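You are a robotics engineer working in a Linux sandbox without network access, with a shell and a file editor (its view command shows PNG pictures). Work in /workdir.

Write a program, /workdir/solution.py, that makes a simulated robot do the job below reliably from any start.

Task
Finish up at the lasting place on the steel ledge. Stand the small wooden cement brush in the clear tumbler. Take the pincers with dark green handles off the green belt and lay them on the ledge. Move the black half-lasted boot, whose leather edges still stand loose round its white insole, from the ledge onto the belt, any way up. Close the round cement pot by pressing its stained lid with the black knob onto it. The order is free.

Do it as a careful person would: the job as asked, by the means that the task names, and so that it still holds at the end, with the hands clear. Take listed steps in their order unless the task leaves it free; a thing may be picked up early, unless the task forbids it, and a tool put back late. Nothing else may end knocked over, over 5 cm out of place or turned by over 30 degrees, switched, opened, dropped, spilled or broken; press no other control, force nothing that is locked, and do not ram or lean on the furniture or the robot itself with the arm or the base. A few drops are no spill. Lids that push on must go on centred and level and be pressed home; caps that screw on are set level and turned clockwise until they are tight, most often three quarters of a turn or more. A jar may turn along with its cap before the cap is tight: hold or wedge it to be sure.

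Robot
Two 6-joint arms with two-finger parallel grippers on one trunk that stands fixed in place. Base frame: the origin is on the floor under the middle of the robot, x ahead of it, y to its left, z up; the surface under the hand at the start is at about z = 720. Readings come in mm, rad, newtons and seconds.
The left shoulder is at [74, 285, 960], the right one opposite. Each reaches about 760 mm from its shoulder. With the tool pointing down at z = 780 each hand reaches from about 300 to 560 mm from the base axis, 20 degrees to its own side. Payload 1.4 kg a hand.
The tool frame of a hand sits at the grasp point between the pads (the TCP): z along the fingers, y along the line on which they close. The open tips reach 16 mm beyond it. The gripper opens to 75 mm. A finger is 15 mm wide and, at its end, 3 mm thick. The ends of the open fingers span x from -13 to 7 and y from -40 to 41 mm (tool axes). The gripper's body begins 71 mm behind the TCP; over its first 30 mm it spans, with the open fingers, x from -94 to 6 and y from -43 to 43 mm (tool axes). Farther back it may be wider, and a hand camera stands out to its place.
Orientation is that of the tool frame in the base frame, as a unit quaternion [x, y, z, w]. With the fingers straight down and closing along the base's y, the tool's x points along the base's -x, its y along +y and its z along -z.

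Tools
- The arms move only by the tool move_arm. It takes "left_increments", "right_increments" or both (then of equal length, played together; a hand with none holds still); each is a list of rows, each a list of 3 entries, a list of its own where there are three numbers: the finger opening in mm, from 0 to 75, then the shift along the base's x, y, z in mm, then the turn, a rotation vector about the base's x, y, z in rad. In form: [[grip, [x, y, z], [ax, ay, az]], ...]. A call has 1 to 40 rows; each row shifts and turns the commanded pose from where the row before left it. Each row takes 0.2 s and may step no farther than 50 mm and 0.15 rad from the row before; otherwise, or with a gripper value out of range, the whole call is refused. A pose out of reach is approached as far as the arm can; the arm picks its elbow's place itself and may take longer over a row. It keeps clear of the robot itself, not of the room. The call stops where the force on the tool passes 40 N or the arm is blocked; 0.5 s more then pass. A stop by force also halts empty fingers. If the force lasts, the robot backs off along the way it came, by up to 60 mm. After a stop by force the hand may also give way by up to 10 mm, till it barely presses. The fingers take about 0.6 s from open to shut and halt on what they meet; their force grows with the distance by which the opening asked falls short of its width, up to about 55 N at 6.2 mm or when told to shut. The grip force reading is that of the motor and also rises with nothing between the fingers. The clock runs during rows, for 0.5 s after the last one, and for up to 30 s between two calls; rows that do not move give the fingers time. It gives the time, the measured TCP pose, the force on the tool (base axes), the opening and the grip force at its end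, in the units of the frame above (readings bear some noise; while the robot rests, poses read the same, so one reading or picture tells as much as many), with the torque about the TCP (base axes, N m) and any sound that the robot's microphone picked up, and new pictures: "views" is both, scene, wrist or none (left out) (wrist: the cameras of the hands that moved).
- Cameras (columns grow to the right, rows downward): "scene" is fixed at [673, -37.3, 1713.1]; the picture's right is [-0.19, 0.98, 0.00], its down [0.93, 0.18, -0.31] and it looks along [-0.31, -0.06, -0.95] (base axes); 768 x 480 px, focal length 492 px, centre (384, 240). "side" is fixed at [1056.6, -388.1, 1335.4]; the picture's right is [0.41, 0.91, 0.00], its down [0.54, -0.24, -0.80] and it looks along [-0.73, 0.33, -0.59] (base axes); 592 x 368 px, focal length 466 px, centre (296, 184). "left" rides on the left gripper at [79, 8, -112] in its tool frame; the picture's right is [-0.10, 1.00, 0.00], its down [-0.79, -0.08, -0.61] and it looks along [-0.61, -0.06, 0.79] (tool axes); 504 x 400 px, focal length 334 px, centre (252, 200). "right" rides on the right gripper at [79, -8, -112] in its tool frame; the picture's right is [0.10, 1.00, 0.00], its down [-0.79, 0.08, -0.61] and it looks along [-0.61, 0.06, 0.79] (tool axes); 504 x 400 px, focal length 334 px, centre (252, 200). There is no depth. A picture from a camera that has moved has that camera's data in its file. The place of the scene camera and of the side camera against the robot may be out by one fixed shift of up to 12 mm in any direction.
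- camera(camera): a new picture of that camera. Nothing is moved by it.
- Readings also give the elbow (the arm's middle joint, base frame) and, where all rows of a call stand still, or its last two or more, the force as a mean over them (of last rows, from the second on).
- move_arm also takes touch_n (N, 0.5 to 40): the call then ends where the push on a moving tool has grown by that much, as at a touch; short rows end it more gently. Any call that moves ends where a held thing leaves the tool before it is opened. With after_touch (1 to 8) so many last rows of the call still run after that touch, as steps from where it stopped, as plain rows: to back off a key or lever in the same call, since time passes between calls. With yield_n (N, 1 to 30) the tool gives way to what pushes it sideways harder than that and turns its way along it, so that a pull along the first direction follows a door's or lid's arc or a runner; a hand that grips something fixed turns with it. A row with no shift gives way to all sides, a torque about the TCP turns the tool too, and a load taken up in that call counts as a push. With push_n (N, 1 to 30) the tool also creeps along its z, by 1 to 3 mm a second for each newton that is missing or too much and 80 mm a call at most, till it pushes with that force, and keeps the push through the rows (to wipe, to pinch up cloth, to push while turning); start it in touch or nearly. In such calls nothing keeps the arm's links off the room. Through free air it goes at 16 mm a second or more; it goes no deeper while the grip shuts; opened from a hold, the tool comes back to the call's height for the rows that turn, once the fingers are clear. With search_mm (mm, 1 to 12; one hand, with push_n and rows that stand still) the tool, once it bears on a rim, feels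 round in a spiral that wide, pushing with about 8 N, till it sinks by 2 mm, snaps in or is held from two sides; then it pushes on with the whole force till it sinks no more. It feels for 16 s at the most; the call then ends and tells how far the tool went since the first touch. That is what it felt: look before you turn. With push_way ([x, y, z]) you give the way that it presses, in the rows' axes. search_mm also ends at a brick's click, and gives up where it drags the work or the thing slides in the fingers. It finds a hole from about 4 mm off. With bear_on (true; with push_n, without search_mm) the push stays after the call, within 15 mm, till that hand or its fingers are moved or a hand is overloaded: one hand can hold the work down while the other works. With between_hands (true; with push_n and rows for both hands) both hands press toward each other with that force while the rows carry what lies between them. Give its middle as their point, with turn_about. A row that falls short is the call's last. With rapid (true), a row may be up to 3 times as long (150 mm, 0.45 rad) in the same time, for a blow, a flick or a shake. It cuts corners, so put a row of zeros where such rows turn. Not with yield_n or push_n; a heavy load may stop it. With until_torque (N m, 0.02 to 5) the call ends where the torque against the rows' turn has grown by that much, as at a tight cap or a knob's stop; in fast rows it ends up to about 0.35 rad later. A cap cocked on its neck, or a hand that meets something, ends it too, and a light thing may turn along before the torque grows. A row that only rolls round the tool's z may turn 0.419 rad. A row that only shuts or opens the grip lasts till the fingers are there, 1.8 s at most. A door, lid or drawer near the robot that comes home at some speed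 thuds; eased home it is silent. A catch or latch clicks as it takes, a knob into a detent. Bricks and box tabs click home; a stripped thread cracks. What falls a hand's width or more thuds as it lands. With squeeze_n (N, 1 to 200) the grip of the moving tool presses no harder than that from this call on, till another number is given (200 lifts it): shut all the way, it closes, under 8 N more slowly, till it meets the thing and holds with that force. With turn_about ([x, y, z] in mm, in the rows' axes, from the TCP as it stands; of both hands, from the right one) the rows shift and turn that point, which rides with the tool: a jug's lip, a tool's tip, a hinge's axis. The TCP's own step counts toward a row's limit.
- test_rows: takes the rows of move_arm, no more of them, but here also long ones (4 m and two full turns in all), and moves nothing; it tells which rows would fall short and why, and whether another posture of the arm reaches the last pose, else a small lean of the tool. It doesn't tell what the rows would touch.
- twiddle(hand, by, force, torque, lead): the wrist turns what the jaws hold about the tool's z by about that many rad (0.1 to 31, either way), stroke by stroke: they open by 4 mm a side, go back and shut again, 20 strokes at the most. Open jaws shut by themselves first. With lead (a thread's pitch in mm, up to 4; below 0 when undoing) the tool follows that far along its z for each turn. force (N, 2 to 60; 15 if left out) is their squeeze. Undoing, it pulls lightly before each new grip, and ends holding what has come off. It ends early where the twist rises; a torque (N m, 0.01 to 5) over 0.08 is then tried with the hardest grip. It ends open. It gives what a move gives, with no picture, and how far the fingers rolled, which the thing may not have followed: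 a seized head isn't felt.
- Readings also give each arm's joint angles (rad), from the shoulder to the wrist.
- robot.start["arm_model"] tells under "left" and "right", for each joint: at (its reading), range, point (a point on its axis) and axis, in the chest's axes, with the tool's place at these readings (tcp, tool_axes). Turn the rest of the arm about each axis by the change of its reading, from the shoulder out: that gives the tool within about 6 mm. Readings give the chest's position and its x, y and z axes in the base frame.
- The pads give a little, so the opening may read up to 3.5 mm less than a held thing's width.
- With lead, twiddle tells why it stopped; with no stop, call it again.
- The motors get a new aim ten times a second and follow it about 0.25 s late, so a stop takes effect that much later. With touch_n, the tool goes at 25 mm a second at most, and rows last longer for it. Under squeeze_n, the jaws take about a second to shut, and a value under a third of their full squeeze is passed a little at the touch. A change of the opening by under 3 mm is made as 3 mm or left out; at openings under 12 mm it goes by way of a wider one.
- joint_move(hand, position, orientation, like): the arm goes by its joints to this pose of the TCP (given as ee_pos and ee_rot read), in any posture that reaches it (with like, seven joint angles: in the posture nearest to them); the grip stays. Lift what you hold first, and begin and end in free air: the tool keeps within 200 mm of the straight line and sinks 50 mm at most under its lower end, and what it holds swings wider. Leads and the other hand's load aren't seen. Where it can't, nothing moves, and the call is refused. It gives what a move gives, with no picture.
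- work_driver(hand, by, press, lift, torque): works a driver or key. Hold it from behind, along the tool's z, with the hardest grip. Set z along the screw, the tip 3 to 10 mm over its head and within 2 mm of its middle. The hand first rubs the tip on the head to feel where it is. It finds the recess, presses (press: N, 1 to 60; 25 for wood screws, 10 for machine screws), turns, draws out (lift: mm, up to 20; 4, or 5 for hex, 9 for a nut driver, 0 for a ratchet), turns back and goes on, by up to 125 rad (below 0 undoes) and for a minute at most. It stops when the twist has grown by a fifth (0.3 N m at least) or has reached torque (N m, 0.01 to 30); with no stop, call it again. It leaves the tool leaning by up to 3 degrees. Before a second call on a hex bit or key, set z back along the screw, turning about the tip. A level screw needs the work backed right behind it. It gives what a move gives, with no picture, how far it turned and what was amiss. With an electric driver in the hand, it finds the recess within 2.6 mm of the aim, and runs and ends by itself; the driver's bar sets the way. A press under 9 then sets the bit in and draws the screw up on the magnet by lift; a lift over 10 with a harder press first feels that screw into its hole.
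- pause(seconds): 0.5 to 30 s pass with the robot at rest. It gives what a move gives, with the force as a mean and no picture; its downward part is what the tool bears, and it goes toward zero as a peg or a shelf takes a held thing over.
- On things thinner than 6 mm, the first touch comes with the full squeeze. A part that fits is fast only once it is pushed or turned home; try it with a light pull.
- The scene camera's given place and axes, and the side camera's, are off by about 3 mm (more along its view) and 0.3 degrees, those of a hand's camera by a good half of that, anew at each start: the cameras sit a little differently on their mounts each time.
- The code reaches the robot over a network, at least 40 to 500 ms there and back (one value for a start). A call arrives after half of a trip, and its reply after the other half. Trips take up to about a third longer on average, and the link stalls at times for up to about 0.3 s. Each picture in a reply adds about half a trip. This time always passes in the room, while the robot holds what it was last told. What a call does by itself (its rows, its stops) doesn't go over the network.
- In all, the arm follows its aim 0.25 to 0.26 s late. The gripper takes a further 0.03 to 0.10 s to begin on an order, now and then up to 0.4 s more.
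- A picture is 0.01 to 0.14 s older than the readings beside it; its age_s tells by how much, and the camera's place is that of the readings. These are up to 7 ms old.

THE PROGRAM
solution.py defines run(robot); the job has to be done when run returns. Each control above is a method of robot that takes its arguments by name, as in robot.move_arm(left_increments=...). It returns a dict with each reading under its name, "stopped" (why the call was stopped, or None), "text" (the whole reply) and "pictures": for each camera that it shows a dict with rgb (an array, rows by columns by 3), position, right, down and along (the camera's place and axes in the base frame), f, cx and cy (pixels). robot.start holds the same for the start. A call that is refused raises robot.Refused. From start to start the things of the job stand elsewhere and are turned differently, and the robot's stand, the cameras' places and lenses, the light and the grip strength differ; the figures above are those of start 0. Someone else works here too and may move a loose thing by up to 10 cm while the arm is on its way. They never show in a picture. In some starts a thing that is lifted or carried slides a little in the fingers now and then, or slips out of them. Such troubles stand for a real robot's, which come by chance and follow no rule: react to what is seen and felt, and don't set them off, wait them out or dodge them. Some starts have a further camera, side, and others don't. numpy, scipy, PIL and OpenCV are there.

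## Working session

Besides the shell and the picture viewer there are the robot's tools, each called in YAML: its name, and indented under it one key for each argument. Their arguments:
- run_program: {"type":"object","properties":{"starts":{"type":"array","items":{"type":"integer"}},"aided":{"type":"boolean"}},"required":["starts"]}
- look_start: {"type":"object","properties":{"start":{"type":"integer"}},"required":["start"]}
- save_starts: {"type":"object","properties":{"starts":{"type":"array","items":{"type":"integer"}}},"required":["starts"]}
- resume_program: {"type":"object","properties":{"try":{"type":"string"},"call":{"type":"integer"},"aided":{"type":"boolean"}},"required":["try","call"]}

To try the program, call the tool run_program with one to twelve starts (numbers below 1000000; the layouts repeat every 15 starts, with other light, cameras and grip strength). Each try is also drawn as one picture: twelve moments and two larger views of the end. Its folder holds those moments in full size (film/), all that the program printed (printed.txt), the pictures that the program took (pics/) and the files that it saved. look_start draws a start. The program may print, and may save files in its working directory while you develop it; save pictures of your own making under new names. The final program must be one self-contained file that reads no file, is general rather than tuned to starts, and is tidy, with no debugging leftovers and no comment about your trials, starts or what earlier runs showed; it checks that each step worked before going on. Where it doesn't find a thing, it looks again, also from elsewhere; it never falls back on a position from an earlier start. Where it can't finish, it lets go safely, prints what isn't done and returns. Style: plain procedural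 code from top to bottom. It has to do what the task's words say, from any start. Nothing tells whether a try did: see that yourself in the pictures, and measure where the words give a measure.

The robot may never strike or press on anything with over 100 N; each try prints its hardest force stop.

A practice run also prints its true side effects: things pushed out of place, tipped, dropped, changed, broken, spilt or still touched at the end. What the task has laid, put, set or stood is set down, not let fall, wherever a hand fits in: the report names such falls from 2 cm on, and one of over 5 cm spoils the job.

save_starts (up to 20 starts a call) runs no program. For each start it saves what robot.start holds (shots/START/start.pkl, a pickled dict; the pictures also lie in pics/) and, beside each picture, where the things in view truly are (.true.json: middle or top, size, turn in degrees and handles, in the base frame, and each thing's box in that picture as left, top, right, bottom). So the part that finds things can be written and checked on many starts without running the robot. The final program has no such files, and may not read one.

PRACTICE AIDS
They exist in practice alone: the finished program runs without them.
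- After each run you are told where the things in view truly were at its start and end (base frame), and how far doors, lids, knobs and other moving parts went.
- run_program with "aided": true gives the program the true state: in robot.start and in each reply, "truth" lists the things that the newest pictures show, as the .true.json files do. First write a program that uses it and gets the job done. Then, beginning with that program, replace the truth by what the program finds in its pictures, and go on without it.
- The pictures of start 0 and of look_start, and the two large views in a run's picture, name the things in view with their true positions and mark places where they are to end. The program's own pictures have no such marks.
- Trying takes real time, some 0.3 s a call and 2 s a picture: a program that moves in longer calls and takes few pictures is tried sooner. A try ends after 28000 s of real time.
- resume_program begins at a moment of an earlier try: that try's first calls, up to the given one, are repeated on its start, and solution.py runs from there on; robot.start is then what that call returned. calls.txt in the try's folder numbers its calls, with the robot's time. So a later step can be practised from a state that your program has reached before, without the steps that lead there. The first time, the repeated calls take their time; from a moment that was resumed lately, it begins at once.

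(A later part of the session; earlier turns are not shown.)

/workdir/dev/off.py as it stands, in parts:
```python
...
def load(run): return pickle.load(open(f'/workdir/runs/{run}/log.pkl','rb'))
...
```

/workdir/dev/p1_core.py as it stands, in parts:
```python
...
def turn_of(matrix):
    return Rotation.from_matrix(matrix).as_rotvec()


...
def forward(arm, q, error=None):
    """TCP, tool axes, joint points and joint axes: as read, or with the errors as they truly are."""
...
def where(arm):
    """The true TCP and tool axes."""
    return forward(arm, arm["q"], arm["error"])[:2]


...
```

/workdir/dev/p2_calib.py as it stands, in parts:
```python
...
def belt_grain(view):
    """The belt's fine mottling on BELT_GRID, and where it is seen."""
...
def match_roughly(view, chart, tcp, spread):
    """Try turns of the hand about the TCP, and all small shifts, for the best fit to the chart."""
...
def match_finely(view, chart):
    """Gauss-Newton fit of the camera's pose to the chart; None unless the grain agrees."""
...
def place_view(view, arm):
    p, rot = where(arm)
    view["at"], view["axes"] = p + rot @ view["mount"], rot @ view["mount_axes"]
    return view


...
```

```bash
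cd /workdir/dev && cat p5_task.py
```

```text
# ---------------------------------------------------------------- getting ready

PARKED = {"left": (np.array([170.0, 560.0, 980.0]), attitude(1.1)),
          "right": (np.array([200.0, -560.0, 980.0]), attitude(-1.0))}
# Poses from which the hand's camera sees much of the belt: x beyond the ledge's edge, y, z and the attitude.
CALIBRATION_POSES = [((30, -320, 920), (0, 0.25)), ((10, -260, 890), (0.1, 0.3, 0, 0.3)), ((160, -300, 890), (0, 0.75)),
                     ((170, -330, 880), (0, 0.8, 0, 1.4)), ((120, -330, 840), (0, 0.45, 0, 1.2)),
                     ((100, -60, 900), (0.6, 0.8, 0, -1.4)), ((-20, -100, 900), (0.6, 0.25, 0, -1.0)),
                     ((0, -330, 930), (0, 0.1))]


def look(robot, arm):
    take_readings(arm, robot.pause(seconds=0.5))
    return hand_view(robot, arm)


def get_ready(robot, site):
    """Park both arms, find the ledge, and learn where the right hand truly is from the belt's grain."""
    arm, unknown = site["arm"], np.full(MAP_GRID[3:], 870, np.float32)
    for each in (make_arm(robot.start, "left"), arm):
        travel(robot, each, *PARKED[each["hand"]], unknown)
    scene = scene_view(robot, 3)
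    site["edge"], chart = find_ledge_edge(scene), belt_grain(scene)
    take_stock(site, scene)
    for (x, y, z), angles in CALIBRATION_POSES * 2:
        pose = (np.array([np.polyval(site["edge"], y) + x, y, z]), attitude(*angles))
        if len(arm["sightings"]) < 7 and feasible(arm, [pose], height_map(site, margin=30) + 25, 75):
            travel(robot, arm, *pose, height_map(site, margin=30) + 25)
            sight_belt(arm, look(robot, arm), chart)
    if len(arm["sightings"]) < 3:
        raise Trouble("the hand's camera cannot be matched to the belt")


# ---------------------------------------------------------------- taking stock

NAMES = ("pot", "lid", "tumbler", "brush", "pincers", "boot")


def on_ledge(site, points, margin):
    across = past_edge(site["edge"], points)
    return (across < -margin) & (across > margin - LEDGE_WIDTH)


def recognise(site, view, things):
    """Add what a view shows, of the things not yet found, to things."""
    edge, last = site["edge"], site["last"]
    bench = np.array([np.polyval(edge, -150) + 90, -150.0, 0.0])

    def ring(name, z, admit):
        def allowed(places):
            return admit(places) & np.all([np.linalg.norm((places - wrong)[..., :2], axis=-1) > 15
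                                           for wrong in site["mistaken"] + [np.zeros(3)]], 0)
        return find_round(view, edge, name, bench, 510, z, allowed)

    def standing(places):
        return on_ledge(site, places, 20)

    def keep(name, found, least, **facts):
        if found["score"] > least:
            things.setdefault(name, dict(found, **facts))

    if "pot" not in things or "lid" not in things:
        pot = ring("pot", POT_RIM_Z, standing)
        loose = ring("lid", BELT_Z + LID_HEIGHT + 1, lambda places: past_edge(edge, places) > -LEDGE_WIDTH)
        capping = ring("lid", POT_RIM_Z + LID_HEIGHT - LID_SINK / 2, standing)
        if capping["score"] > loose["score"] - 0.1 and pot["score"] < 0.5 and "pot" not in things:
            keep("lid", capping, 0.35, radius=46, top=815.0, on_pot=True)
            keep("pot", capping, 0.35, radius=42, top=POT_RIM_Z, at=at_height(capping["at"][None], POT_RIM_Z)[0])
        else:
            keep("lid", loose, 0.45, radius=46, top=755.0, on_pot=False)
            keep("pot", pot, 0.45, radius=42, top=POT_RIM_Z)
    if "tumbler" not in things:
        pot_at = things["pot"]["at"] if "pot" in things else np.zeros(3)
        found = ring("tumbler", TUMBLER_RIM_Z,
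                     lambda places: standing(places) & (np.linalg.norm((places - pot_at)[..., :2], axis=-1) > 75))
        keep("tumbler", found, 0.42, radius=40, top=TUMBLER_RIM_Z)
    if "brush" not in things and "tumbler" in things:
        found = find_standing_brush(view, edge, things["tumbler"]["at"])
        keep("brush", found, 0.55, radius=55, top=905.0, yaw=0.0, at=(found["at"] + things["tumbler"]["at"]) / 2)
    if "brush" not in things:
        keep("brush", find_flat(view, edge, "brush", bench, 440), 0.22, top=730.0)
    if "pincers" not in things:
        found = find_flat(view, edge, "pincers", bench, 400)
        keep("pincers", found, max(0.15, 0.35 * found["seen"]), top=739.0)
    if "boot" not in things:
        near = last["boot"]["at"] if "boot" in last else bench - [230, 80, 0]
        found = find_flat(view, edge, "boot", near, 135 if "boot" in last else 170)
        keep("boot", found, 0.45, top=803.0)


def take_stock(site, scene):
    site["things"] = {}
    recognise(site, scene, site["things"])
    site["strangers"] = map_strangers(scene, site["edge"], site["things"])
    site["last"].update(site["things"])


def hover_pose(arm, point, heights, height):
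    """A pose from which the hand's camera looks down on a point."""
    bearing = np.arctan2(*(point - arm["points"][0])[1::-1])
    for out, back in product(np.arange(0.0, 1.0, 0.1), (height, height + 60)):
        rot = attitude(bearing, out)
        pose = (point - back * rot[:, 2], rot)
        if feasible(arm, [pose], heights + 20, 75):
            return pose
    return None


def survey(robot, site):
    """With the arm out of the way, find all things; look for missing ones with the hand's camera."""
    arm = site["arm"]
    travel(robot, arm, *PARKED["right"], height_map(site))
    scene = scene_view(robot, 2)
    take_stock(site, scene)
    spots = [site["last"][name]["at"] for name in NAMES if name in site["last"] and name not in site["things"]]
    spots += [[np.polyval(site["edge"], y) + x, y, LEDGE_Z] for x, y in product((-130, 40, 190), (-450, -270, -90, 90))]
    for spot in spots:
        if len(site["things"]) == len(NAMES):
            break
        heights = np.maximum(height_map(site), 815)
        pose = hover_pose(arm, np.array([spot[0], spot[1], 770.0]), heights, 160)
        if pose:
            travel(robot, arm, *pose, heights)
            recognise(site, look(robot, arm), site["things"])
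    site["strangers"] = map_strangers(scene, site["edge"], site["things"])
    site["last"].update(site["things"])


def check_place(site, view, name, slack):
    """Refine a thing's place from a close view; it must lie within slack of where it was."""
    thing = site["things"][name]
    if "shape" in thing:
        swing = 0.0 if name == "boot" else 0.1
        found = find_flat(view, site["edge"], name, thing["at"], slack + 15, thing["yaw"], swing, [thing["shape"]])
    else:
        found = find_round(view, site["edge"], name, thing["at"], slack + 15, thing["at"][2])
    shift = np.linalg.norm((found["at"] - thing["at"])[:2])
    if found["score"] < 0.35 * max(found["seen"], 0.12) or shift > slack:
        raise Trouble("the %s is not where it was seen" % name)
    if name == "pot":
        found["at"] = fit_ring(view, found["at"], np.eye(3), POT_EDGES, [1, 1, 1, 0, 0])[0]
    if name == "lid":
        found["at"] = fit_ring(view, found["at"], np.eye(3), LID_EDGES, [1, 1, 1] + [thing["on_pot"]] * 2)[0]
    thing.update(at=found["at"], yaw=found["yaw"])
    return thing


def inspect(robot, site, name):
    """Confirm the pot's or the tumbler's place from above."""
    arm, thing, heights = site["arm"], site["things"][name], height_map(site)
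    pose = hover_pose(arm, thing["at"], heights, 100)
    if not pose:
        raise Trouble("the %s is out of reach" % name)
    travel(robot, arm, *pose, heights)
    check_place(site, look(robot, arm), name, 28)


# ---------------------------------------------------------------- picking up and setting down

PAD = np.array([-5.0, 0.0, 9.0])


def grasps(point, opening, twists, outs, sides, floor=None):
    """Ways to take a point (in the thing's frame), the most upright first; with floor, the tips reach down to it."""
    tips = np.array([(x, y * (opening / 2 + 3), 16) for x in (-13, 2) for y in (1, -1)])
    ways = []
    for twist, out, side in product(twists, outs, sides):
        rot = about_z(twist) @ turn([side, 0, 0]) @ attitude(0, out)
        tcp = np.array(point, float) - rot @ PAD
        if floor is not None:
            tcp[2] = floor - (tips @ rot.T)[:, 2].min()
        skew = abs(wrap(2 * (twist - twists[0])) / 2)
        ways.append({"tcp": tcp, "rot": rot, "opening": opening, "touch": floor is not None,
                     "cost": abs(out - outs[0]) + 2.5 * abs(side) + 1.5 * skew})
    return sorted(ways, key=lambda way: way["cost"])


def grasp_pose(thing, way, back=0.0, up=0.0):
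    """The tool's pose for a grasp, drawn back along the fingers or raised."""
    spin = about_z(thing["yaw"])
    return thing["at"] + spin @ (way["tcp"] - back * way["rot"][:, 2]) + up * UP, spin @ way["rot"]


def usable(site, name, ways, rise):
    """Those ways to grasp a thing, and raise it, for which there is reach and room."""
    thing, heights = site["things"][name], height_map(site, name, 5)
    for way in ways:
        poses = [grasp_pose(thing, way), grasp_pose(thing, way, back=STANDOFFS[name][0]), grasp_pose(thing, way, up=rise)]
        if feasible(site["arm"], poses, heights, way["opening"]):
            yield way


STANDOFFS = {"lid": (90, 35), "brush": (90, 35), "pincers": (90, 35), "boot": (125, 70)}


def pick(robot, site, name, way, widths):
    """Come down on a thing, looking at it on the way, and shut the fingers; widths: what they then should read."""
    arm, thing = site["arm"], site["things"][name]
    high, low = STANDOFFS[name]
    arm["grip"] = way["opening"]
    travel(robot, arm, *grasp_pose(thing, way, back=high), height_map(site))
    check_place(site, look(robot, arm), name, 28)
    go(robot, arm, *grasp_pose(thing, way, back=low))
    settle(robot, arm, *grasp_pose(thing, way, back=low), within=2.5, tries=2)
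    check_place(site, look(robot, arm), name, 10)
    go(robot, arm, *grasp_pose(thing, way, back=12), step=8, touch_n=20)
    settle(robot, arm, *grasp_pose(thing, way, back=12), within=1.5, tries=3)
    go(robot, arm, *grasp_pose(thing, way, up=-4 * way["touch"]), step=4)
    if not way["touch"]:
        settle(robot, arm, *grasp_pose(thing, way), within=1.5, tries=2)
    grip(robot, arm, 0, 6)
    p, rot = where(arm)
    arm["load"] = (at_height(outline(thing), thing["at"][2] - FOOT_DEPTH[name]) - p) @ rot
    site["held"] = {"name": name, "thing": site["things"].pop(name), "way": way, "widths": widths, "pose": (p, rot)}
    check_grip(site)


FOOT_DEPTH = {"lid": LID_HEIGHT, "brush": 4.5, "pincers": 10.0, "boot": 40.0}


def check_grip(site):
    held = site["held"]
    if not held["widths"][0] < site["arm"]["width"] < held["widths"][1]:
        raise Trouble("the %s is not in the fingers as it should be" % held["name"])


def raise_load(robot, site, rise):
    arm = site["arm"]
    p, rot = site["held"]["pose"]
    go(robot, arm, p + rise * UP, rot, step=7, keep_lead=False)
    settle(robot, arm, p + rise * UP, rot, within=6, tries=2)
    check_grip(site)


def held_pose(site, at, yaw, up=0.0):
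    """The tool's pose that brings the held thing to a place and yaw."""
    thing, (p, rot) = site["held"]["thing"], site["held"]["pose"]
    spin = about_z(yaw - thing["yaw"])
    return at + spin @ (p - thing["at"]) + up * UP, spin @ rot


def back_off(robot, arm, distance):
    """Draw the hand back along its fingers, as far of the distance as it can go."""
    p, rot = where(arm)
    for share, way in product((1.0, 0.6, 0.3), (-rot[:, 2], UP)):
        if line(arm, arm["q"], p + share * distance * way, rot, 12):
            go(robot, arm, p + share * distance * way, rot, step=12, keep_lead=False, may_stop=True)
            return


def release(robot, site, opening, at=None, yaw=None):
    """Open the fingers and draw back; the thing is then taken to lie at the given place."""
    arm, held = site["arm"], site["held"]
    grip(robot, arm, opening)
    site["held"], arm["load"] = None, np.zeros((0, 3))
    if at is not None:
        site["things"][held["name"]] = site["last"][held["name"]] = dict(held["thing"], at=at, yaw=yaw)
    back_off(robot, arm, STANDOFFS[held["name"]][0])


def set_down(robot, site, at, yaw):
    """From just above, lower the held thing till it rests at a place, and let go."""
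    arm = site["arm"]
    go(robot, arm, *held_pose(site, at, yaw, 10), step=6)
    settle(robot, arm, *held_pose(site, at, yaw, 10), within=3, tries=2)
    go(robot, arm, *held_pose(site, at, yaw, -4), step=3, may_stop=True)
    release(robot, site, min(site["held"]["way"]["opening"], arm["width"] + 24), at, yaw)


def free_places(site, name, middles, yaws, fits, heights):
    """Places and yaws at which a thing's footprint is free and fits(points) holds all over it."""
    local = outline(dict(site["things"][name], at=np.zeros(3), yaw=0.0))[::3]
    local = np.vstack([local, local * 0.5])
    for yaw in yaws:
        points = middles[:, None] + local @ about_z(yaw).T
        good = np.all(fits(points) & (height_under(heights, points) <= LEDGE_Z), 1)
        for middle in middles[good]:
            yield np.array([*middle[:2], floor_at(site["edge"], middle) + FOOT_DEPTH[name]]), yaw


def carry(robot, site, name, ways, widths, places, rise=45):
    """Move a thing to the best of the places, given as (cost, place, yaw), that goes with a grasp."""
    arm, thing, heights = site["arm"], site["things"][name], height_map(site, name)
    places = sorted(places, key=lambda place: place[0])
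    for way in usable(site, name, ways, rise):
        p, rot = grasp_pose(thing, way)
        laden = dict(arm, width=widths[1], grip=0, load=(at_height(outline(thing), BELT_Z) - p) @ rot)
        start, options = reach(arm, p + rise * UP, rot), []
        for cost, at, yaw in places[:600]:
            poses = [grasp_pose({"at": at, "yaw": yaw}, way, *offset) for offset in ((0, rise), (0, 0), (60, 0))]
            if len(options) < 25 and feasible(arm, poses, heights, way["opening"]):
                options.append((cost + 700 * route(laden, start, reach(arm, *poses[0]), heights, 30)[1], at, yaw))
        cost, at, yaw = min(options, key=lambda option: option[0], default=(np.inf, None, None))
        if cost < np.inf:
            pick(robot, site, name, way, widths)
            raise_load(robot, site, rise)
            travel(robot, arm, *held_pose(site, at, yaw, rise), heights)
            check_grip(site)
            set_down(robot, site, at, yaw)
            return True
    return False


def bench_places(site, across, along):
    return np.array([(np.polyval(site["edge"], y) + x, y, 0.0) for x, y in product(across, along)])


def let_go_safely(robot, site):
    """After trouble: put back what is still held, or just open the fingers, and get the hand clear."""
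    arm, held = site["arm"], site["held"]
    if held and held["widths"][0] < arm["width"] and held["name"] != "boot":
        at, yaw = held["thing"]["at"], held["thing"]["yaw"]
        if np.linalg.norm(where(arm)[0] - held["pose"][0]) > 60:
            travel(robot, arm, *held_pose(site, at, yaw, 45), height_map(site))
        set_down(robot, site, at, yaw)
    elif held:
        p, rot = where(arm)
        if held["name"] == "boot" and arm["width"] > 5:
            go(robot, arm, [p[0], p[1], held["pose"][0][2] - 4], rot, step=4, keep_lead=False, may_stop=True)
        release(robot, site, held["way"]["opening"])
    else:
        back_off(robot, arm, 50)
```

```bash
cd /workdir/dev && cat p6_jobs.py dbg.py off.py x_cal.py
```

```text
# ---------------------------------------------------------------- the lid

def lid_in_hand(site, view, centre, axes):
    """The lid's top, in tool axes, refined from a view; its outline is then marked as hiding what lies behind."""
    p, rot = where(site["arm"])
    middle, lean, strength = fit_ring(view, p + rot @ centre, rot @ axes, LID_EDGES, [1] * 5)
    if strength < 0.3:
        raise Trouble("the lid has shifted in the fingers")
    rim = 48 * circle(24) @ lean.T + middle
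    hide(view, np.vstack([rim, rim - (LID_HEIGHT + 1) * lean[:, 2]]))
    return (middle - p) @ rot, rot.T @ lean


def over_pot(pot, centre, axes, rot, gap):
    """The tool's pose, turned as little as may be from rot, that holds the lid level and gap above the pot's rim."""
    rot = turn(np.cross(rot @ axes[:, 2], UP)) @ rot
    return pot + (LID_HEIGHT + gap) * UP - rot @ centre, rot


def press_lid(robot, site, pose):
    """Lower the centred lid onto the pot, press it home and take the pressure off again."""
    arm, (p, rot) = site["arm"], pose
    for depth in np.arange(-2.0, 30.0, 3.0):
        go(robot, arm, [p[0], p[1], max(where(arm)[0][2] - 3, p[2] - depth)], rot, step=2)
        if arm["force"][2] > 7:
            break
    probe('contact', robot, site, p)
    for _ in range(8):
        if arm["force"][2] > 30:
            break
        z = where(arm)[0][2] - np.clip((33 - arm["force"][2]) / 2.5, 2, 6)
        go(robot, arm, [p[0], p[1], z], rot, step=1.5, may_stop=True)
    take_readings(arm, robot.pause(seconds=1.0))
    probe('pressed', robot, site, p)
    ease_off(robot, arm)


def ease_off(robot, arm):
    """Draw the command back until the tool hardly presses."""
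    for _ in range(4):
        if arm["force"][2] < 5:
            break
        lead = arm["aim"][0] - arm["read"][0]
        twist = turn_of(arm["aim"][1] @ arm["read"][1].T)
        play(robot, arm, [(arm["read"][0] + share * lead, turn(share * twist) @ arm["read"][1]) for share in (0.7, 0.45, 0.2)])


def lid_is_fast(robot, site, centre, axes):
    """Pull lightly: a lid that is home brings the pot along, so the pot's wall stays put in the hand's picture."""
    arm = site["arm"]
    before, (p, rot) = look(robot, arm), where(arm)
    wall = p + rot @ centre + np.vstack([41 * circle(40) - depth * UP for depth in range(8, 70, 6)])
    lid_in_hand(site, before, centre, axes)
    region = dict(before, clear=np.ones_like(before["clear"]))
    hide(region, wall)
    region = before["clear"] & ~region["clear"]
    go(robot, arm, p + 12 * UP, rot, step=4)
    settle(robot, arm, p + 12 * UP, rot, within=3, tries=3)
    pair = [np.log(view["rgb"].mean(2) + 20) for view in (before, look(robot, arm))]
    slopes = [np.stack(np.gradient(blur(image, 1.5)))[:, region].ravel() for image in pair]
    alike = np.corrcoef(*slopes)[0, 1]
    probe('pull %.2f' % alike, robot, site, p)
    if alike > 0.7:
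        go(robot, arm, p + 3 * UP, rot, step=3)
        go(robot, arm, p - UP, rot, step=2)
    return alike > 0.7


def close_pot(robot, site):
    arm, things = site["arm"], site["things"]
    if not things["lid"]["on_pot"]:
        inspect(robot, site, "pot")
    lid, pot, heights = things["lid"], things["pot"], height_map(site, "lid")
    bearings = [np.arctan2(*(thing["at"] - arm["points"][0])[1::-1]) for thing in (lid, pot)]
    ways = grasps((0, 0, KNOB_HEIGHT - 2), 48, bearings[0] + np.array([0, 0.5, -0.5]), np.arange(0.1, 0.8, 0.07), [0])
    for way, swing in product(usable(site, "lid", ways, 60), bearings[1] - bearings[0] + np.array([0, 0.5, -0.5, 1, -1])):
        if feasible(arm, [grasp_pose({"at": pot["at"], "yaw": swing}, way, up=up) for up in (10, 75)], heights, 48):
            break
    else:
        raise Trouble("the lid cannot be brought to the pot")
    pick(robot, site, "lid", way, (17, 28))
    p, rot = site["held"]["pose"]
    centre, axes = (lid["at"] - p) @ rot * [1, 0, 1], rot.T
    centre, axes = lid_in_hand(site, look(robot, arm), centre, axes)
    raise_load(robot, site, 60)
    centre, axes = lid_in_hand(site, look(robot, arm), centre, axes)
    rot = about_z(swing) @ rot
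    travel(robot, arm, *over_pot(pot["at"], centre, axes, rot, 55), heights)
    for _ in range(4):
        settle(robot, arm, *over_pot(pot["at"], centre, axes, rot, 58), within=2)
        view = look(robot, arm)
        check_grip(site)
        centre, axes = lid_in_hand(site, view, centre, axes)
        seen, _, strength = fit_ring(view, pot["at"], np.eye(3), POT_EDGES, [1, 1, 0, 0, 0])
        probe('rim %s %.2f' % (seen - pot["at"], strength), robot, site, None)
        if strength < 0.14 or np.linalg.norm(seen - pot["at"]) > 4:
            raise Trouble("the pot is not where it was seen")
        go(robot, arm, *over_pot(pot["at"], centre, axes, rot, 8), step=6)
        settle(robot, arm, *over_pot(pot["at"], centre, axes, rot, 6), within=0.7, tries=6)
        probe('over', robot, site, None)
        press_lid(robot, site, over_pot(pot["at"], centre, axes, rot, 0))
        if lid_is_fast(robot, site, centre, axes):
            site["pressed"] = True
            lid.update(top=815.0, on_pot=True)
            release(robot, site, 48, pot["at"] + 5 * UP, 0.0)
            return
    raise Trouble("the lid does not go home")


# ---------------------------------------------------------------- the brush

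def into_tumbler(tumbler, foot, slant, bearing, ahead, up):
    """The tool's pose that holds the brush leaning a little along the bearing, its foot ahead of the tumbler's axis."""
    rot = attitude(bearing, np.pi / 2 - slant - 0.19)
    return np.array([tumbler[0], tumbler[1], TUMBLER_FLOOR_Z + up]) + ahead * heading(bearing) - rot @ foot, rot


def stand_brush(robot, site):
    arm, things = site["arm"], site["things"]
    surveyed = things["tumbler"]["at"]
    inspect(robot, site, "tumbler")
    brush, tumbler = things["brush"], things["tumbler"]
    ways = grasps((-52, 0, 0), 28, [np.pi], (-0.55, -0.45), (0, 0.1, -0.1, 0.2, -0.2, 0.3, -0.3), -MIDDLE_HEIGHT["brush"])
    way = next(usable(site, "brush", ways, 50), None)
    if way is None:
        return turn_brush(robot, site)
    pick(robot, site, "brush", way, (4, 12))
    p, rot = site["held"]["pose"]
    along = heading(brush["yaw"]) @ rot
    foot, slant = (brush["at"] + 85 * heading(brush["yaw"]) - p) @ rot * [1, 0, 1], np.arctan2(along[2], along[0])
    raise_load(robot, site, 50)
    radial = np.arctan2(*(tumbler["at"] - arm["points"][0])[1::-1])
    for bearing in radial + np.array([0.2, 0.35, 0, 0.5, -0.2, 0.7, -0.4, 0.9]):
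        poses = [into_tumbler(tumbler["at"], foot, slant, bearing, *step) for step in ((-5, 110), (-5, 20), (16, -8))]
        poses.append((poses[-1][0] - 70 * poses[-1][1][:, 2], poses[-1][1]))
        if feasible(arm, poses, height_map(site) + 10, 30):
            break
    else:
        raise Trouble("the tumbler is out of reach")
    travel(robot, arm, *poses[0], height_map(site))
    settle(robot, arm, *poses[0], within=3)
    check_grip(site)
    found = find_round(scene_view(robot, 2), site["edge"], "tumbler", surveyed, 40, TUMBLER_RIM_Z)
    probe('scene %s %.2f' % (found["at"] - surveyed, found["score"]), robot, site, None)
    if found["score"] < 0.3 or np.linalg.norm(found["at"] - surveyed) > 6:
        raise Trouble("the tumbler is not where it was seen")
    go(robot, arm, *into_tumbler(tumbler["at"], foot, slant, bearing, -5, 20), step=7)
    settle(robot, arm, *into_tumbler(tumbler["at"], foot, slant, bearing, 13, 16), within=2, tries=3)
    go(robot, arm, *into_tumbler(tumbler["at"], foot, slant, bearing, 13, 9), step=3)
    lag = 0.0
    for _ in range(7):
        z = where(arm)[0][2]
        nudge(robot, arm, -3 * UP, 2)
        lag = max(0.0, lag + 3 - (z - where(arm)[0][2]))
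        if lag > 6:
            nudge(robot, arm, (lag - 1) * UP)
            break
    probe('lag %.1f' % lag, robot, site, None)
    release(robot, site, 30)
    found = find_standing_brush(look(robot, arm), site["edge"], tumbler["at"])
    probe('stood %.2f %.0f' % (found["score"], np.degrees(found["lean"])), robot, site, None)
    things["brush"] = {"at": (found["at"] + tumbler["at"]) / 2, "radius": 55, "top": 905.0}
    back_off(robot, arm, 40)


def turn_brush(robot, site):
    """Lay the brush where, and the way round that, it can be taken for standing."""
    ways = grasps((10, 0, 0), 28, (0, np.pi, 0.3, -0.3, np.pi + 0.3, np.pi - 0.3), (0, 0.2, -0.2, 0.4, 0.6, 0.75),
                  (0, 0.15, -0.15, 0.3, -0.3), -MIDDLE_HEIGHT["brush"])
    middles = bench_places(site, range(40, 130, 15), range(-480, -150, 20))
    places = free_places(site, "brush", middles, np.pi / 2 + np.array([0, -0.3, -0.6, -np.pi, 0.3 - np.pi]),
                         lambda points: past_edge(site["edge"], points) > 20, height_map(site, "brush", 40))
    places = [(np.linalg.norm(at[:2] - [450, -300]) + 50 * abs(yaw - np.pi / 2), at, yaw) for at, yaw in places]
    if not carry(robot, site, "brush", ways, (4, 12), places):
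        raise Trouble("the brush is out of reach")


# ---------------------------------------------------------------- the pincers

def move_pincers(robot, site, places):
    twists = [flip + skew for flip in (0, np.pi) for skew in (0, 0.15, -0.15, 0.3, -0.3)]
    ways = grasps((0, 0, 0), 75, twists, (0, 0.1, -0.1, 0.2, -0.2, 0.3, -0.3, 0.4, -0.4, 0.5, 0.6, 0.7, 0.8),
                  (0, 0.06, -0.06), -MIDDLE_HEIGHT["pincers"])
    if not carry(robot, site, "pincers", ways, (28, 56), places):
        raise Trouble("the pincers are out of reach")


def lay_pincers(robot, site):
    pincers = site["things"]["pincers"]
    middles = bench_places(site, range(-150, -60, 15), range(-400, 200, 20))
    places = free_places(site, "pincers", middles, np.arange(24) * np.pi / 12,
                         lambda points: on_ledge(site, points, 18), height_map(site, "pincers", 30))
    move_pincers(robot, site, [(0.4 * np.linalg.norm(at - pincers["at"]) + 20 * abs(wrap(yaw - pincers["yaw"]))
                                + abs(past_edge(site["edge"], at) + 108), at, yaw) for at, yaw in places])


def clear_pincers_away(robot, site, sweep):
    """Lay the pincers on the belt beside the boot's way."""
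    pincers, heights = site["things"]["pincers"], height_map(site, "pincers", 25)
    stamp(heights, np.vstack([sweep + 35 * corner for corner in circle(8)]), 800)
    middles = bench_places(site, range(60, 240, 20), range(-560, 0, 20))
    places = free_places(site, "pincers", middles, np.arange(24) * np.pi / 12,
                         lambda points: past_edge(site["edge"], points) > 15, heights)
    move_pincers(robot, site, [(np.linalg.norm(at[:2] - [480, -400]) + 20 * abs(wrap(yaw - pincers["yaw"])), at, yaw)
                               for at, yaw in places])


# ---------------------------------------------------------------- the boot

def boot_way(site, without):
    """A grasp of the toe and two straight legs that slide the boot onto the belt past everything, or None."""
    boot, things = site["things"]["boot"], {name: thing for name, thing in site["things"].items() if name != without}
    heights, rim = height_map(dict(site, things=things), "boot", 12), outline(boot)
    taken = height_under(heights, rim) > LEDGE_Z
    ways = grasps((5, 0, -14), 66, (0, np.pi), (0, 0.15, -0.15, 0.3), (0, 0.1, -0.1, 0.2, -0.2))
    ways = list(usable(site, "boot", ways, 20))
    legs = product((0, -20, 20, -50, 50, -90, 90), (0, -20, 20, -50, 50, -90, 90, -140), (45, 30, 18))
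    for first, last, beyond in sorted(legs, key=lambda leg: abs(leg[0]) + abs(leg[1]) + (45 - leg[2])):
        shifts = np.array([[0, first, 0], [beyond - past_edge(site["edge"], rim + [0, last, 0]).min(), last, 0]])
        steps = np.vstack([np.linspace([0, 0, 0], shifts[0], 6), np.linspace(*shifts, 20)])
        blocked = height_under(heights, rim + steps[:, None]) > LEDGE_Z
        if not blocked[:, ~taken].any() and not blocked[-8:].any():
            for way in ways:
                poses = [grasp_pose(dict(boot, at=boot["at"] + step), way, up=10) for step in steps[::5]]
                if feasible(site["arm"], poses, heights, 45):
                    return way, shifts, (rim + steps[::5, None]).reshape(-1, 3)
    return None


def slide_boot(robot, site):
    arm, boot = site["arm"], site["things"]["boot"]
    plan = boot_way(site, None)
    if not plan:
        plan = boot_way(site, "pincers")
        if not plan:
            raise Trouble("there is no room for the boot on the belt")
        return clear_pincers_away(robot, site, plan[2])
    pick(robot, site, "boot", plan[0], (28, 52))
    raise_load(robot, site, 14)
    for shift in plan[1]:
        go(robot, arm, *held_pose(site, boot["at"] + shift, boot["yaw"], 14), step=10)
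        site["last"]["boot"] = dict(boot, at=boot["at"] + shift)
        check_grip(site)
    probe('dragged', robot, site, None)
    set_down(robot, site, boot["at"] + plan[1][-1] + (BELT_Z - LEDGE_Z) * UP, boot["yaw"])


# ---------------------------------------------------------------- the job

def undone(site):
    """The parts of the job that the last survey does not show done: (words, what does it, things needed)."""
    things, parts = site["things"], []
    if not (site["pressed"] and "lid" in things and things["lid"]["on_pot"]):
        parts.append(("closing the cement pot", close_pot, ("lid", "pot")))
    if "brush" not in things or "shape" in things["brush"]:
        parts.append(("standing the brush in the tumbler", stand_brush, ("brush", "tumbler")))
    if "boot" not in things or past_edge(site["edge"], outline(things["boot"])).min() < 0:
        parts.append(("moving the boot onto the belt", slide_boot, ("boot",)))
    if "pincers" not in things or not on_ledge(site, outline(things["pincers"]), 0).all():
        parts.append(("laying the pincers on the ledge", lay_pincers, ("pincers",)))
    return parts


def run(robot):
    site = {"arm": make_arm(robot.start, "right"), "things": {}, "last": {}, "mistaken": [],
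            "held": None, "pressed": False}
    tries = {}
    get_ready(robot, site)
    while True:
        survey(robot, site)
        probe('survey', robot, site, None)
        parts = [part for part in undone(site) if tries.get(part[0], 0) < TRIES and set(part[2]) <= set(site["things"])]
        if not parts:
            break
        words, do, _ = parts[0]
        tries[words] = tries.get(words, 0) + 1
        try:
            do(robot, site)
        except Trouble as trouble:
            print("Trouble in %s: %s" % (words, trouble))
            let_go_safely(robot, site)
    left = [part[0] for part in undone(site)]
    print("Not done: " + "; ".join(left) if left else "All done.")


import pickle,traceback
np.set_printoptions(suppress=True,precision=1,linewidth=200)
TRIES=4
class Rec:
    def __init__(s,robot): s.robot=robot;s.start=robot.start;s.Refused=robot.Refused;s.log=[('start',{},robot.start)];s.T={};s.notes=open('notes.txt','w')
    def __getattr__(s,n):
        def f(**k):
            r=getattr(s.robot,n)(**k);s.log.append((n,k,r))
            for t in r.get('truth') or []: s.T[t['name']]=t
            return r
        return f
TN={'lid':'cement pot lid','pot':'cement pot','tumbler':'tumbler','brush':'cement brush','pincers':'lasting pincers','boot':'half-lasted boot'}
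def probe(tag,robot,site,x):
    arm=site['arm'];p,R=where(arm);o=f"{len(robot.log)-1} {tag} p{p} F{arm['force'][2]:.0f} w{arm['width']}"
    if tag=='survey': o=f"{len(robot.log)-1} t{[r['time'] for n,k,r in robot.log if 'time' in r][-1]} survey "+' '.join(f"{n[:3]}{t['at'][:2].round().astype(int).tolist()}{t['score']:.2f}" for n,t in site['things'].items())
    elif 'truth' in robot.start and not (tag.startswith('gap') or tag=='inside'):
        robot.camera(camera='scene');robot.camera(camera='right');h=site['held']['name'] if site['held'] else 'brush';t=robot.T[TN[h]];c=np.array(t['centre'])
        if h in('lid','brush'): c[:2]-=robot.T[TN['pot' if h=='lid' else 'tumbler']]['centre'][:2]
        o+=f" true{c} tilt{t['tilt']}"
    elif isinstance(x,dict):
        n='pot' if tag[0]=='g' else 'tumbler';t=site['things'][n];f=find_round(x,site['edge'],n,t['at'],25,t['at'][2]);o+=f" {n} d{(f['at']-t['at'])[:2]} {f['score']:.2f}/{f['seen']:.2f}"
    print(o,file=robot.notes,flush=True)
    pickle.dump(site,open(f'site{len(robot.log)-1}.pkl','wb')) if tag=='survey' else 0
_run=run
def run(robot):
    robot=Rec(robot)
    try: _run(robot)
    finally: pickle.dump(robot.log,open('log.pkl','wb'))
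import pickle,time,json,sys,glob
from PIL import Image
import os
for _f in sorted(glob.glob('/workdir/dev/p[0-9]_*.py')): exec(compile(open(_f).read(),_f,'exec'))
np.set_printoptions(suppress=True,precision=1,linewidth=200)
def load(run): return pickle.load(open(f'/workdir/runs/{run}/log.pkl','rb'))
def save(ims,cols,name='/tmp/m0.png'):
    ims=[np.clip(i,0,255).astype(np.uint8) for i in ims];ims=[np.dstack([i]*3) if i.ndim==2 else i for i in ims]
    H=max(i.shape[0] for i in ims);W=max(i.shape[1] for i in ims);rows=-(-len(ims)//cols)
    o=np.zeros((rows*H,cols*W,3),np.uint8)
    for k,i in enumerate(ims): o[k//cols*H:k//cols*H+i.shape[0],k%cols*W:k%cols*W+i.shape[1]]=i
    Image.fromarray(o).save(name)
def replay(run,nscene=3,verbose=False):
    L=load(run)
    scs=[make_view(r['pictures']['scene']) for n,k,r in L[1:] if 'scene' in r['pictures']][:nscene]
    sc=dict(scs[0],rgb=np.mean([v['rgb'] for v in scs],0));chart=belt_grain(sc)
    arm=make_arm(L[0][2],'right');views=[]
    for i,(n,k,r) in enumerate(L):
        if 'time' in r: take_readings(arm,r)
        if i and 'right' in r['pictures']:
            view=hand_view(type('R',(),{'camera':staticmethod(lambda camera:r)}),arm)
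            f=sight_belt(arm,view,chart)
            view.update(ok=bool(f),i=i,q=arm['q'],width=arm['width']);views.append(view)
    for v in views:
        if not v['ok']: arm['q']=v['q'];place_view(v,arm)
    return L,sc,chart,arm,views
def data():
    D=pickle.load(open('/tmp/data.pkl','rb'))
    for d in D.values():
        for v in d['views']: v['rgb']=np.float32(v['rgb'])
    return D
def small(im,f): return cv2.resize(np.float32(im),None,fx=f,fy=f,interpolation=cv2.INTER_AREA)
def hv(L,i,arm):
    take_readings(arm,L[i-1][2]);r=L[i][2]
    v=hand_view(type('R',(),{'camera':staticmethod(lambda camera:r)}),arm);v['T']={t['name']:t for t in r.get('truth') or []};return v
def lsite(run,n=None):
    f=sorted(glob.glob(f'/workdir/runs/{run}/site*.pkl'),key=lambda s:int(s.split('site')[-1][:-4]))
    return pickle.load(open(f[n or 0],'rb'))
def sites(run):
    ns=sorted(int(s.split('site')[-1][:-4]) for s in glob.glob(f'/workdir/runs/{run}/site*.pkl'))
    return [(n,pickle.load(open(f'/workdir/runs/{run}/site{n}.pkl','rb'))) for n in ns]
def scene_at(L,n,k=2):
    vs=[make_view(r['pictures']['scene']) for _,_,r in L[1:n+1] if 'scene' in r['pictures']][-k:]
    return dict(vs[0],rgb=np.mean([v['rgb'] for v in vs],0))

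def run(robot):
    import pickle
    site = {"arm": make_arm(robot.start, "right"), "things": {}, "last": {}, "mistaken": [], "held": None, "pressed": False}
    get_ready(robot, site);arm=site['arm'];H=height_map(site,margin=30)+25
    rng=np.random.default_rng(1);P=[]
    while len(P)<44:
        r,b=rng.uniform(280,680),rng.uniform(-0.3,0.35);p=np.array([60+r*np.cos(b),-300+r*np.sin(b),rng.uniform(800,950)])
        R=attitude(b,rng.uniform(-0.1,0.8),rng.choice([0,0,0.3,-0.3]),rng.choice([0,0,0.8,-0.8,1.6,-1.6]))
        c=p+R@[79,-8,-112];d=R@[-0.45,0.06,0.89];hit=c+d*(716-c[2])/d[2]
        if d[2]<-0.6 and 500<hit[0]<800 and -430<hit[1]<-130 and feasible(arm,[(p,R)],H,75): P.append((p,R))
    out=[]
    for p,R in P:
        try: travel(robot,arm,p,R,H)
        except Trouble: continue
        out.append((look(robot,arm),arm['q']))
    travel(robot, arm, *PARKED["right"], H)
    pickle.dump((site,scene_view(robot,4),[(dict(v,rgb=np.uint8(v['rgb'])),q) for v,q in out]),open('cal.pkl','wb'))
```

```bash
cd /workdir/dev && cat t5.py && nproc && cat > t7.py <<'E'
from off import *
from multiprocessing import Pool
cv2.setNumThreads(1)
def job(s):
    site,scene,V=pickle.load(open(f'/workdir/runs/016_start{s}/cal.pkl','rb'));arm=site['arm'];chart=belt_grain(scene)
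    out=[]
    for v,q in V:
        v=dict(v,rgb=np.float32(v['rgb']));arm['q']=q;place_view(v,arm)
        f=match_roughly(v,chart,where(arm)[0],2.0);f=f and match_finely(f,chart)
        f2=f and match_finely(f,chart)
        if f2:
            g,sn=belt_grain(f2);both=cv2.erode(np.uint8(sn*chart[1]),np.ones((3,3),np.uint8))>0
            cc=np.corrcoef(g[both],chart[0][both])[0,1]
            rot=f2['axes']@v['mount_axes'].T;p=f2['at']-rot@v['mount']
            out.append(dict(q=q,p=p,rot=rot,cc=cc,n=both.sum(),d=np.linalg.norm(f2['at']-f['at']),mount=v['mount']))
    return s,arm,out
with Pool(3) as P: R=P.map(job,[3,0,22])
pickle.dump(R,open('/tmp/wide.pkl','wb'))
for s,arm,out in R:
    print(s,len(out))
    for o in sorted(out,key=lambda o:o['q'][1])[::2]:
        p,rot=forward(arm,o['q'],arm['error'])[:2]
        print(np.degrees(o['q']).round(),(o['p']-p),np.degrees(turn_of(o['rot']@rot.T)),'%.2f %d %.1f'%(o['cc'],o['n'],o['d']))
E
time python t7.py
```

```text
exec(open('/workdir/dev/off.py').read())
D=pickle.load(open('/tmp/sight2.pkl','rb'))
L=load('014_start3');arm=D['014_start3'][0]
for i in (37,241,360):
    r=L[i][2];q=np.array(r['right_joint angles'])[JOINTS];print(forward(arm,q)[0]-r['right_ee_pos'],r['right_joint angles'])
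def fit(arm,ex,n):
    N=len(ERROR_SPREAD)
    def m(x):
        out=[x[:N],x[N:]*0.05]
        for q,ps,Rs in arm['sightings']:
            p,R=ex(arm,q,x[:N]*ERROR_SPREAD,x[N:]);out+=[ps-p,cv2.Rodrigues(Rs@R.T)[0].ravel()*250]
        return np.concatenate(out)
    f=least_squares(m,np.zeros(N+n));return np.sqrt((f.fun[N+n:]**2).reshape(-1,6).sum(1).mean()),f.x[N:]
def base(a,q,e,x): return forward(a,q,e)[:2]
def gear(a,q,e,x): return forward(a,q+(q-[0,.6,1.5,.8,1.57,0])*x*.01,e)[:2]
def scale(a,q,e,x):
    p,R=forward(a,q,e)[:2];return p+(p-[500,-200,716])*x[0]*.01,R
def scale2(a,q,e,x):
    p,R=forward(a,q,e)[:2];return p+(p-[500,-200,716])*x*.01,R
def tilt(a,q,e,x):
    p,R=forward(a,q,e)[:2];T=turn(np.radians(x));return T@(p-[500,-200,716])+[500,-200,716],T@R
def ecc(a,q,e,x): return forward(a,q+np.radians(x[:6]*np.sin(2*q)+x[6:]*np.cos(2*q)),e)[:2]
def links(a,q,e,x):
    p,R,J,_=forward(a,q,e);return p+x[0]*.01*(J[2]-J[1])+x[1]*.01*(J[3]-J[2]),R
for run,(arm,n0,sh) in D.items():
    print(run)
    for ex,n in ((base,0),(gear,6),(scale,1),(scale2,3),(tilt,3),(ecc,12),(links,2)):
        r,x=fit(arm,ex,n);print('  ',ex.__name__,round(r,1),x)
2
3 43
[  3.  -3. 124.  38. 115. -27.] [-0.1  2.1  0.8] [-0.1 -0.3 -0. ] 0.56 24593 0.0
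[ 11.   7. 116.  29.  93. -82.] [0.3 0.2 1.2] [-0.  -0.3 -0.1] 0.65 33720 0.0
[  2.  13. 114.  39.  89.   2.] [0.4 1.7 1. ] [-0.  -0.1  0.2] 0.54 31995 0.0
[-13.  18.  99.  57.  69.  34.] [0.3 0.5 1.9] [ 0.1 -0.   0.4] 0.60 33330 0.0
[ -1.  21. 105.  43.  87.  43.] [0.4 2.1 1.3] [0.2 0.  0.2] 0.64 22896 0.0
[  7.  21. 103.  42.  91. -38.] [ 0.5 -0.7  0.4] [-0.  -0.1 -0.1] 0.56 37790 0.0
[ 17.  22.  94.  54. 105.  94.] [ 1.   1.9 -0.3] [ 0.3 -0.1 -0. ] 0.67 19000 0.0
[ 0. 28. 81. 70. 90.  3.] [-0.1  1.6  0.4] [0.  0.  0.2] 0.59 33081 0.0
[-13.  32.  80.  62.  89.   3.] [0.4 1.2 0.8] [0.2 0.1 0.2] 0.70 17914 0.0
[ 3. 34. 75. 69. 89.  2.] [-0.5  1.4 -0.8] [-0.1 -0.1 -0.2] 0.59 32201 0.0
[-9. 35. 79. 46. 86. 89.] [0.3 3.5 0.7] [-0.  -0.1  0.3] 0.76 7886 0.0
[12. 35. 85. 42. 88.  2.] [-1.1  1.4 -0.3] [-0.2 -0.  -0.1] 0.63 31145 0.0
[13. 36. 84. 41. 89.  2.] [-1.1  2.1 -1.4] [-0.3 -0.   0.3] 0.58 30488 0.1
[  6.  38. 105.   1.  84.  89.] [-0.7 -0.4  1.7] [0.3 0.1 0.2] 0.67 19826 0.0
[-1. 41. 70. 57. 87. 89.] [ 0.5  2.3 -1.6] [ 0.3 -0.3  0.6] 0.69 15369 0.0
[  4.  42.  64.  52.  91. -84.] [ 2.5 -0.  -3.2] [ 0.2 -0.1  0.1] 0.70 35577 0.0
[-3. 43. 66. 57. 89.  3.] [ 3.2  2.3 -1.6] [0.2 0.4 0.6] 0.66 24121 0.0
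[-13.  46.  74.  57.  89.   3.] [ 2.7  1.7 -0.8] [0.3 0.2 0.5] 0.74 10466 0.1
[ -2.  47.  68.  50. 108.   9.] [ 3.7  2.7 -2.6] [0.7 0.3 0.7] 0.69 9877 0.0
[-12.  49.  73.  58.  90. -38.] [2.9 1.7 0.3] [-0.   0.2  0.2] 0.67 10919 0.0
[-15.  52.  74.  27.  72. -89.] [ 2.9  0.3 -2.7] [0.1 0.1 0. ] 0.57 32552 3.1
[ 15.  58.  65.  26.  91. -85.] [ 1.6 -0.9 -2.6] [-0.   0.1  0.2] 0.70 22166 0.0
0 44
[  4.  -8. 129.  33. 116. -27.] [-1.2 -1.1 -1.6] [ 0.2 -0.1 -0.2] 0.79 39059 0.0
[ 13.   2. 122.  23.  95. -82.] [-2.6 -2.2  1.2] [-0.3  0.  -0.2] 0.66 21866 0.0
[  2.   8. 119.  33.  90.   2.] [-0.1 -0.4  0.1] [ 0.2  0.1 -0.1] 0.67 34753 0.0
[-13.  12. 106.  52.  70.  35.] [ 1.  -1.1  0.5] [ 0.5 -0.1  0.3] 0.77 34409 0.0
[  0.  16. 111.  36.  88.  44.] [ 0.9 -0.7  0.9] [0.5 0.  0.3] 0.80 33240 0.0
[  0.  17. 109.  40.  91. -38.] [-0.6 -0.4 -1.1] [ 0.1 -0.1 -0.3] 0.62 28106 0.0
[ 10.  20. 107.  12.  85.  89.] [-0.2 -0.1  4.1] [0.3 0.2 0.7] 0.83 24380 0.0
[  9.  27. 103.  30.  88.  88.] [ 0.7 -3.1  2.1] [ 0.5 -0.2  0.1] 0.83 26047 0.0
[17. 29. 92. 50. 91.  3.] [-0.6 -0.9 -1.6] [-0.2 -0.1 -0.1] 0.71 22609 0.0
[-14.  30.  84.  56.  72.  -4.] [ 1.3 -1.3  1.5] [ 0.3  0.  -0.1] 0.65 35024 0.0
[-8. 31. 86. 39. 87. 88.] [ 2.5 -0.9  3.3] [ 0.7 -0.1  0.3] 0.86 26446 0.0
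[  7.  34. 111.  -7.  85.  89.] [-0.  -2.7  4.7] [0.5 0.2 0.5] 0.82 23745 0.0
[  4.  35.  76.  42.  93. -84.] [-0.8 -0.8  0.8] [ 0.  -0.2 -0.2] 0.71 26456 0.0
[  2.  36.  75.  62.  74. -45.] [-0.7  1.4  3.3] [-0.5  0.   0.1] 0.64 23312 0.0
[-3. 37. 75. 48. 90.  3.] [2.3 0.1 0.5] [ 0.3 -0.1  0.1] 0.76 31122 0.0
[-13.  40.  84.  47.  91.   2.] [2.8 1.3 1.3] [0.3 0.  0.1] 0.80 22944 0.0
[ -1.  41.  78.  41. 109.   8.] [2.7 1.2 1.8] [0.6 0.1 0.2] 0.84 28145 0.0
[-12.  43.  83.  48.  91. -39.] [1.6 2.3 1.8] [-0.   0.  -0.2] 0.74 15416 0.0
[  7.  46.  65.  65.  91. -84.] [-1.   1.3  1.9] [-0.4 -0.2  0.2] 0.69 17627 0.0
[ 16.  53.  75.  16.  93. -85.] [ 0.8 -2.6 -0.6] [ 0.1 -0.1  0. ] 0.71 13643 0.0
[-17.  53.  60.  35.  67.  85.] [ 4.1 -0.6  4.8] [ 0.6 -0.1  0.5] 0.83 19089 0.0
[-3. 56. 46. 77. 91.  3.] [ 2.6  3.4 -1.6] [-0.3 -0.5 -0.1] 0.68 22942 0.0
22 43
[  6. -12. 129.  35. 117. -29.] [ 0.3 -0.6  4.7] [ 0.3 -0.3 -0. ] 0.59 52855 0.0
[ 15.  -1. 121.  23.  97. -84.] [0.1 0.5 1.2] [-0.  -0.5 -0.1] 0.59 31569 0.0
[  4.   5. 122.  31.  91.  -0.] [ 0.2 -0.1  2.3] [ 0.1 -0.1 -0.1] 0.59 44881 0.0
[-12.   9. 109.  49.  71.  31.] [0.4 0.  1.7] [ 0.2 -0.   0.3] 0.68 48281 0.0
[  1.  13. 113.  34.  89.  40.] [0.9 1.2 1.3] [ 0.2 -0.1  0.3] 0.70 43288 0.0
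[  1.  14. 111.  37.  92. -41.] [-0.2 -0.5  1.5] [ 0.1 -0.  -0.2] 0.71 38921 0.0
[ 12.  18. 110.   8.  88.  86.] [0.2 2.4 0.9] [ 0.  -0.1  0.4] 0.70 40948 0.0
[ -6.  24.  95.  44.  92. -86.] [ 0.2 -1.6  0.5] [ 0.2 -0.1 -0.1] 0.66 25152 0.0
[-14.  26.  88.  52.  72.  -8.] [-0.8 -1.8 -0.4] [ 0.2  0.2 -0.1] 0.67 49521 0.0
[16. 27. 96. 31. 91.  0.] [ 0.9 -0.6 -1.7] [-0.1 -0.2  0.1] 0.63 35075 0.0
[ 15.  29. 100.  35.  92. -41.] [-0.1 -0.  -0.5] [-0.2 -0.  -0.1] 0.62 19743 0.0
[  5.  32.  79.  39.  94. -87.] [-0.8 -0.3 -0.3] [-0.  -0.1 -0.1] 0.70 36857 0.0
[  3.  32.  80.  57.  74. -49.] [-0.8  1.2 -0.7] [-0.3  0.1  0.3] 0.60 29286 0.0
[ 19.  33.  93.  41. 111. -78.] [-1.   0.5 -1.7] [-0.4 -0.2 -0.1] 0.67 16585 0.0
[-12.  36.  89.  42.  91.  -2.] [-0.   1.4 -0.6] [0.3 0.2 0.2] 0.73 27199 0.0
[ 0. 38. 70. 69. 74. -8.] [-1.3  1.9 -2.8] [-0.3 -0.2  0.4] 0.58 29325 0.0
[-12.  40.  88.  43.  91. -43.] [-1.7  2.8 -0.1] [-0.   0.2 -0.2] 0.63 16081 0.0
[  7.  43.  70.  60.  92. -87.] [-2.4  1.6 -3.3] [-0.  -0.1  0.2] 0.66 16431 0.0
[-8. 47. 58. 65. 73. -8.] [-2.2 -1.7 -2. ] [ 0.1  0.2 -0. ] 0.65 40536 0.0
[-17.  49.  69.  26.  68.  81.] [-0.1  1.8 -2.5] [0.5 0.4 0.3] 0.77 23123 0.0
[-2. 51. 55. 70. 91. -1.] [-2.1  1.6 -2.5] [0.1 0.2 0.3] 0.72 28953 0.0
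[ 20.  70.  29.  78.  91. -42.] [-12.3   0.   -6.6] [-0.5  0.5  0.3] 0.61 11249 0.0
real	0m12.200s
user	0m22.211s
sys	0m1.251s
```

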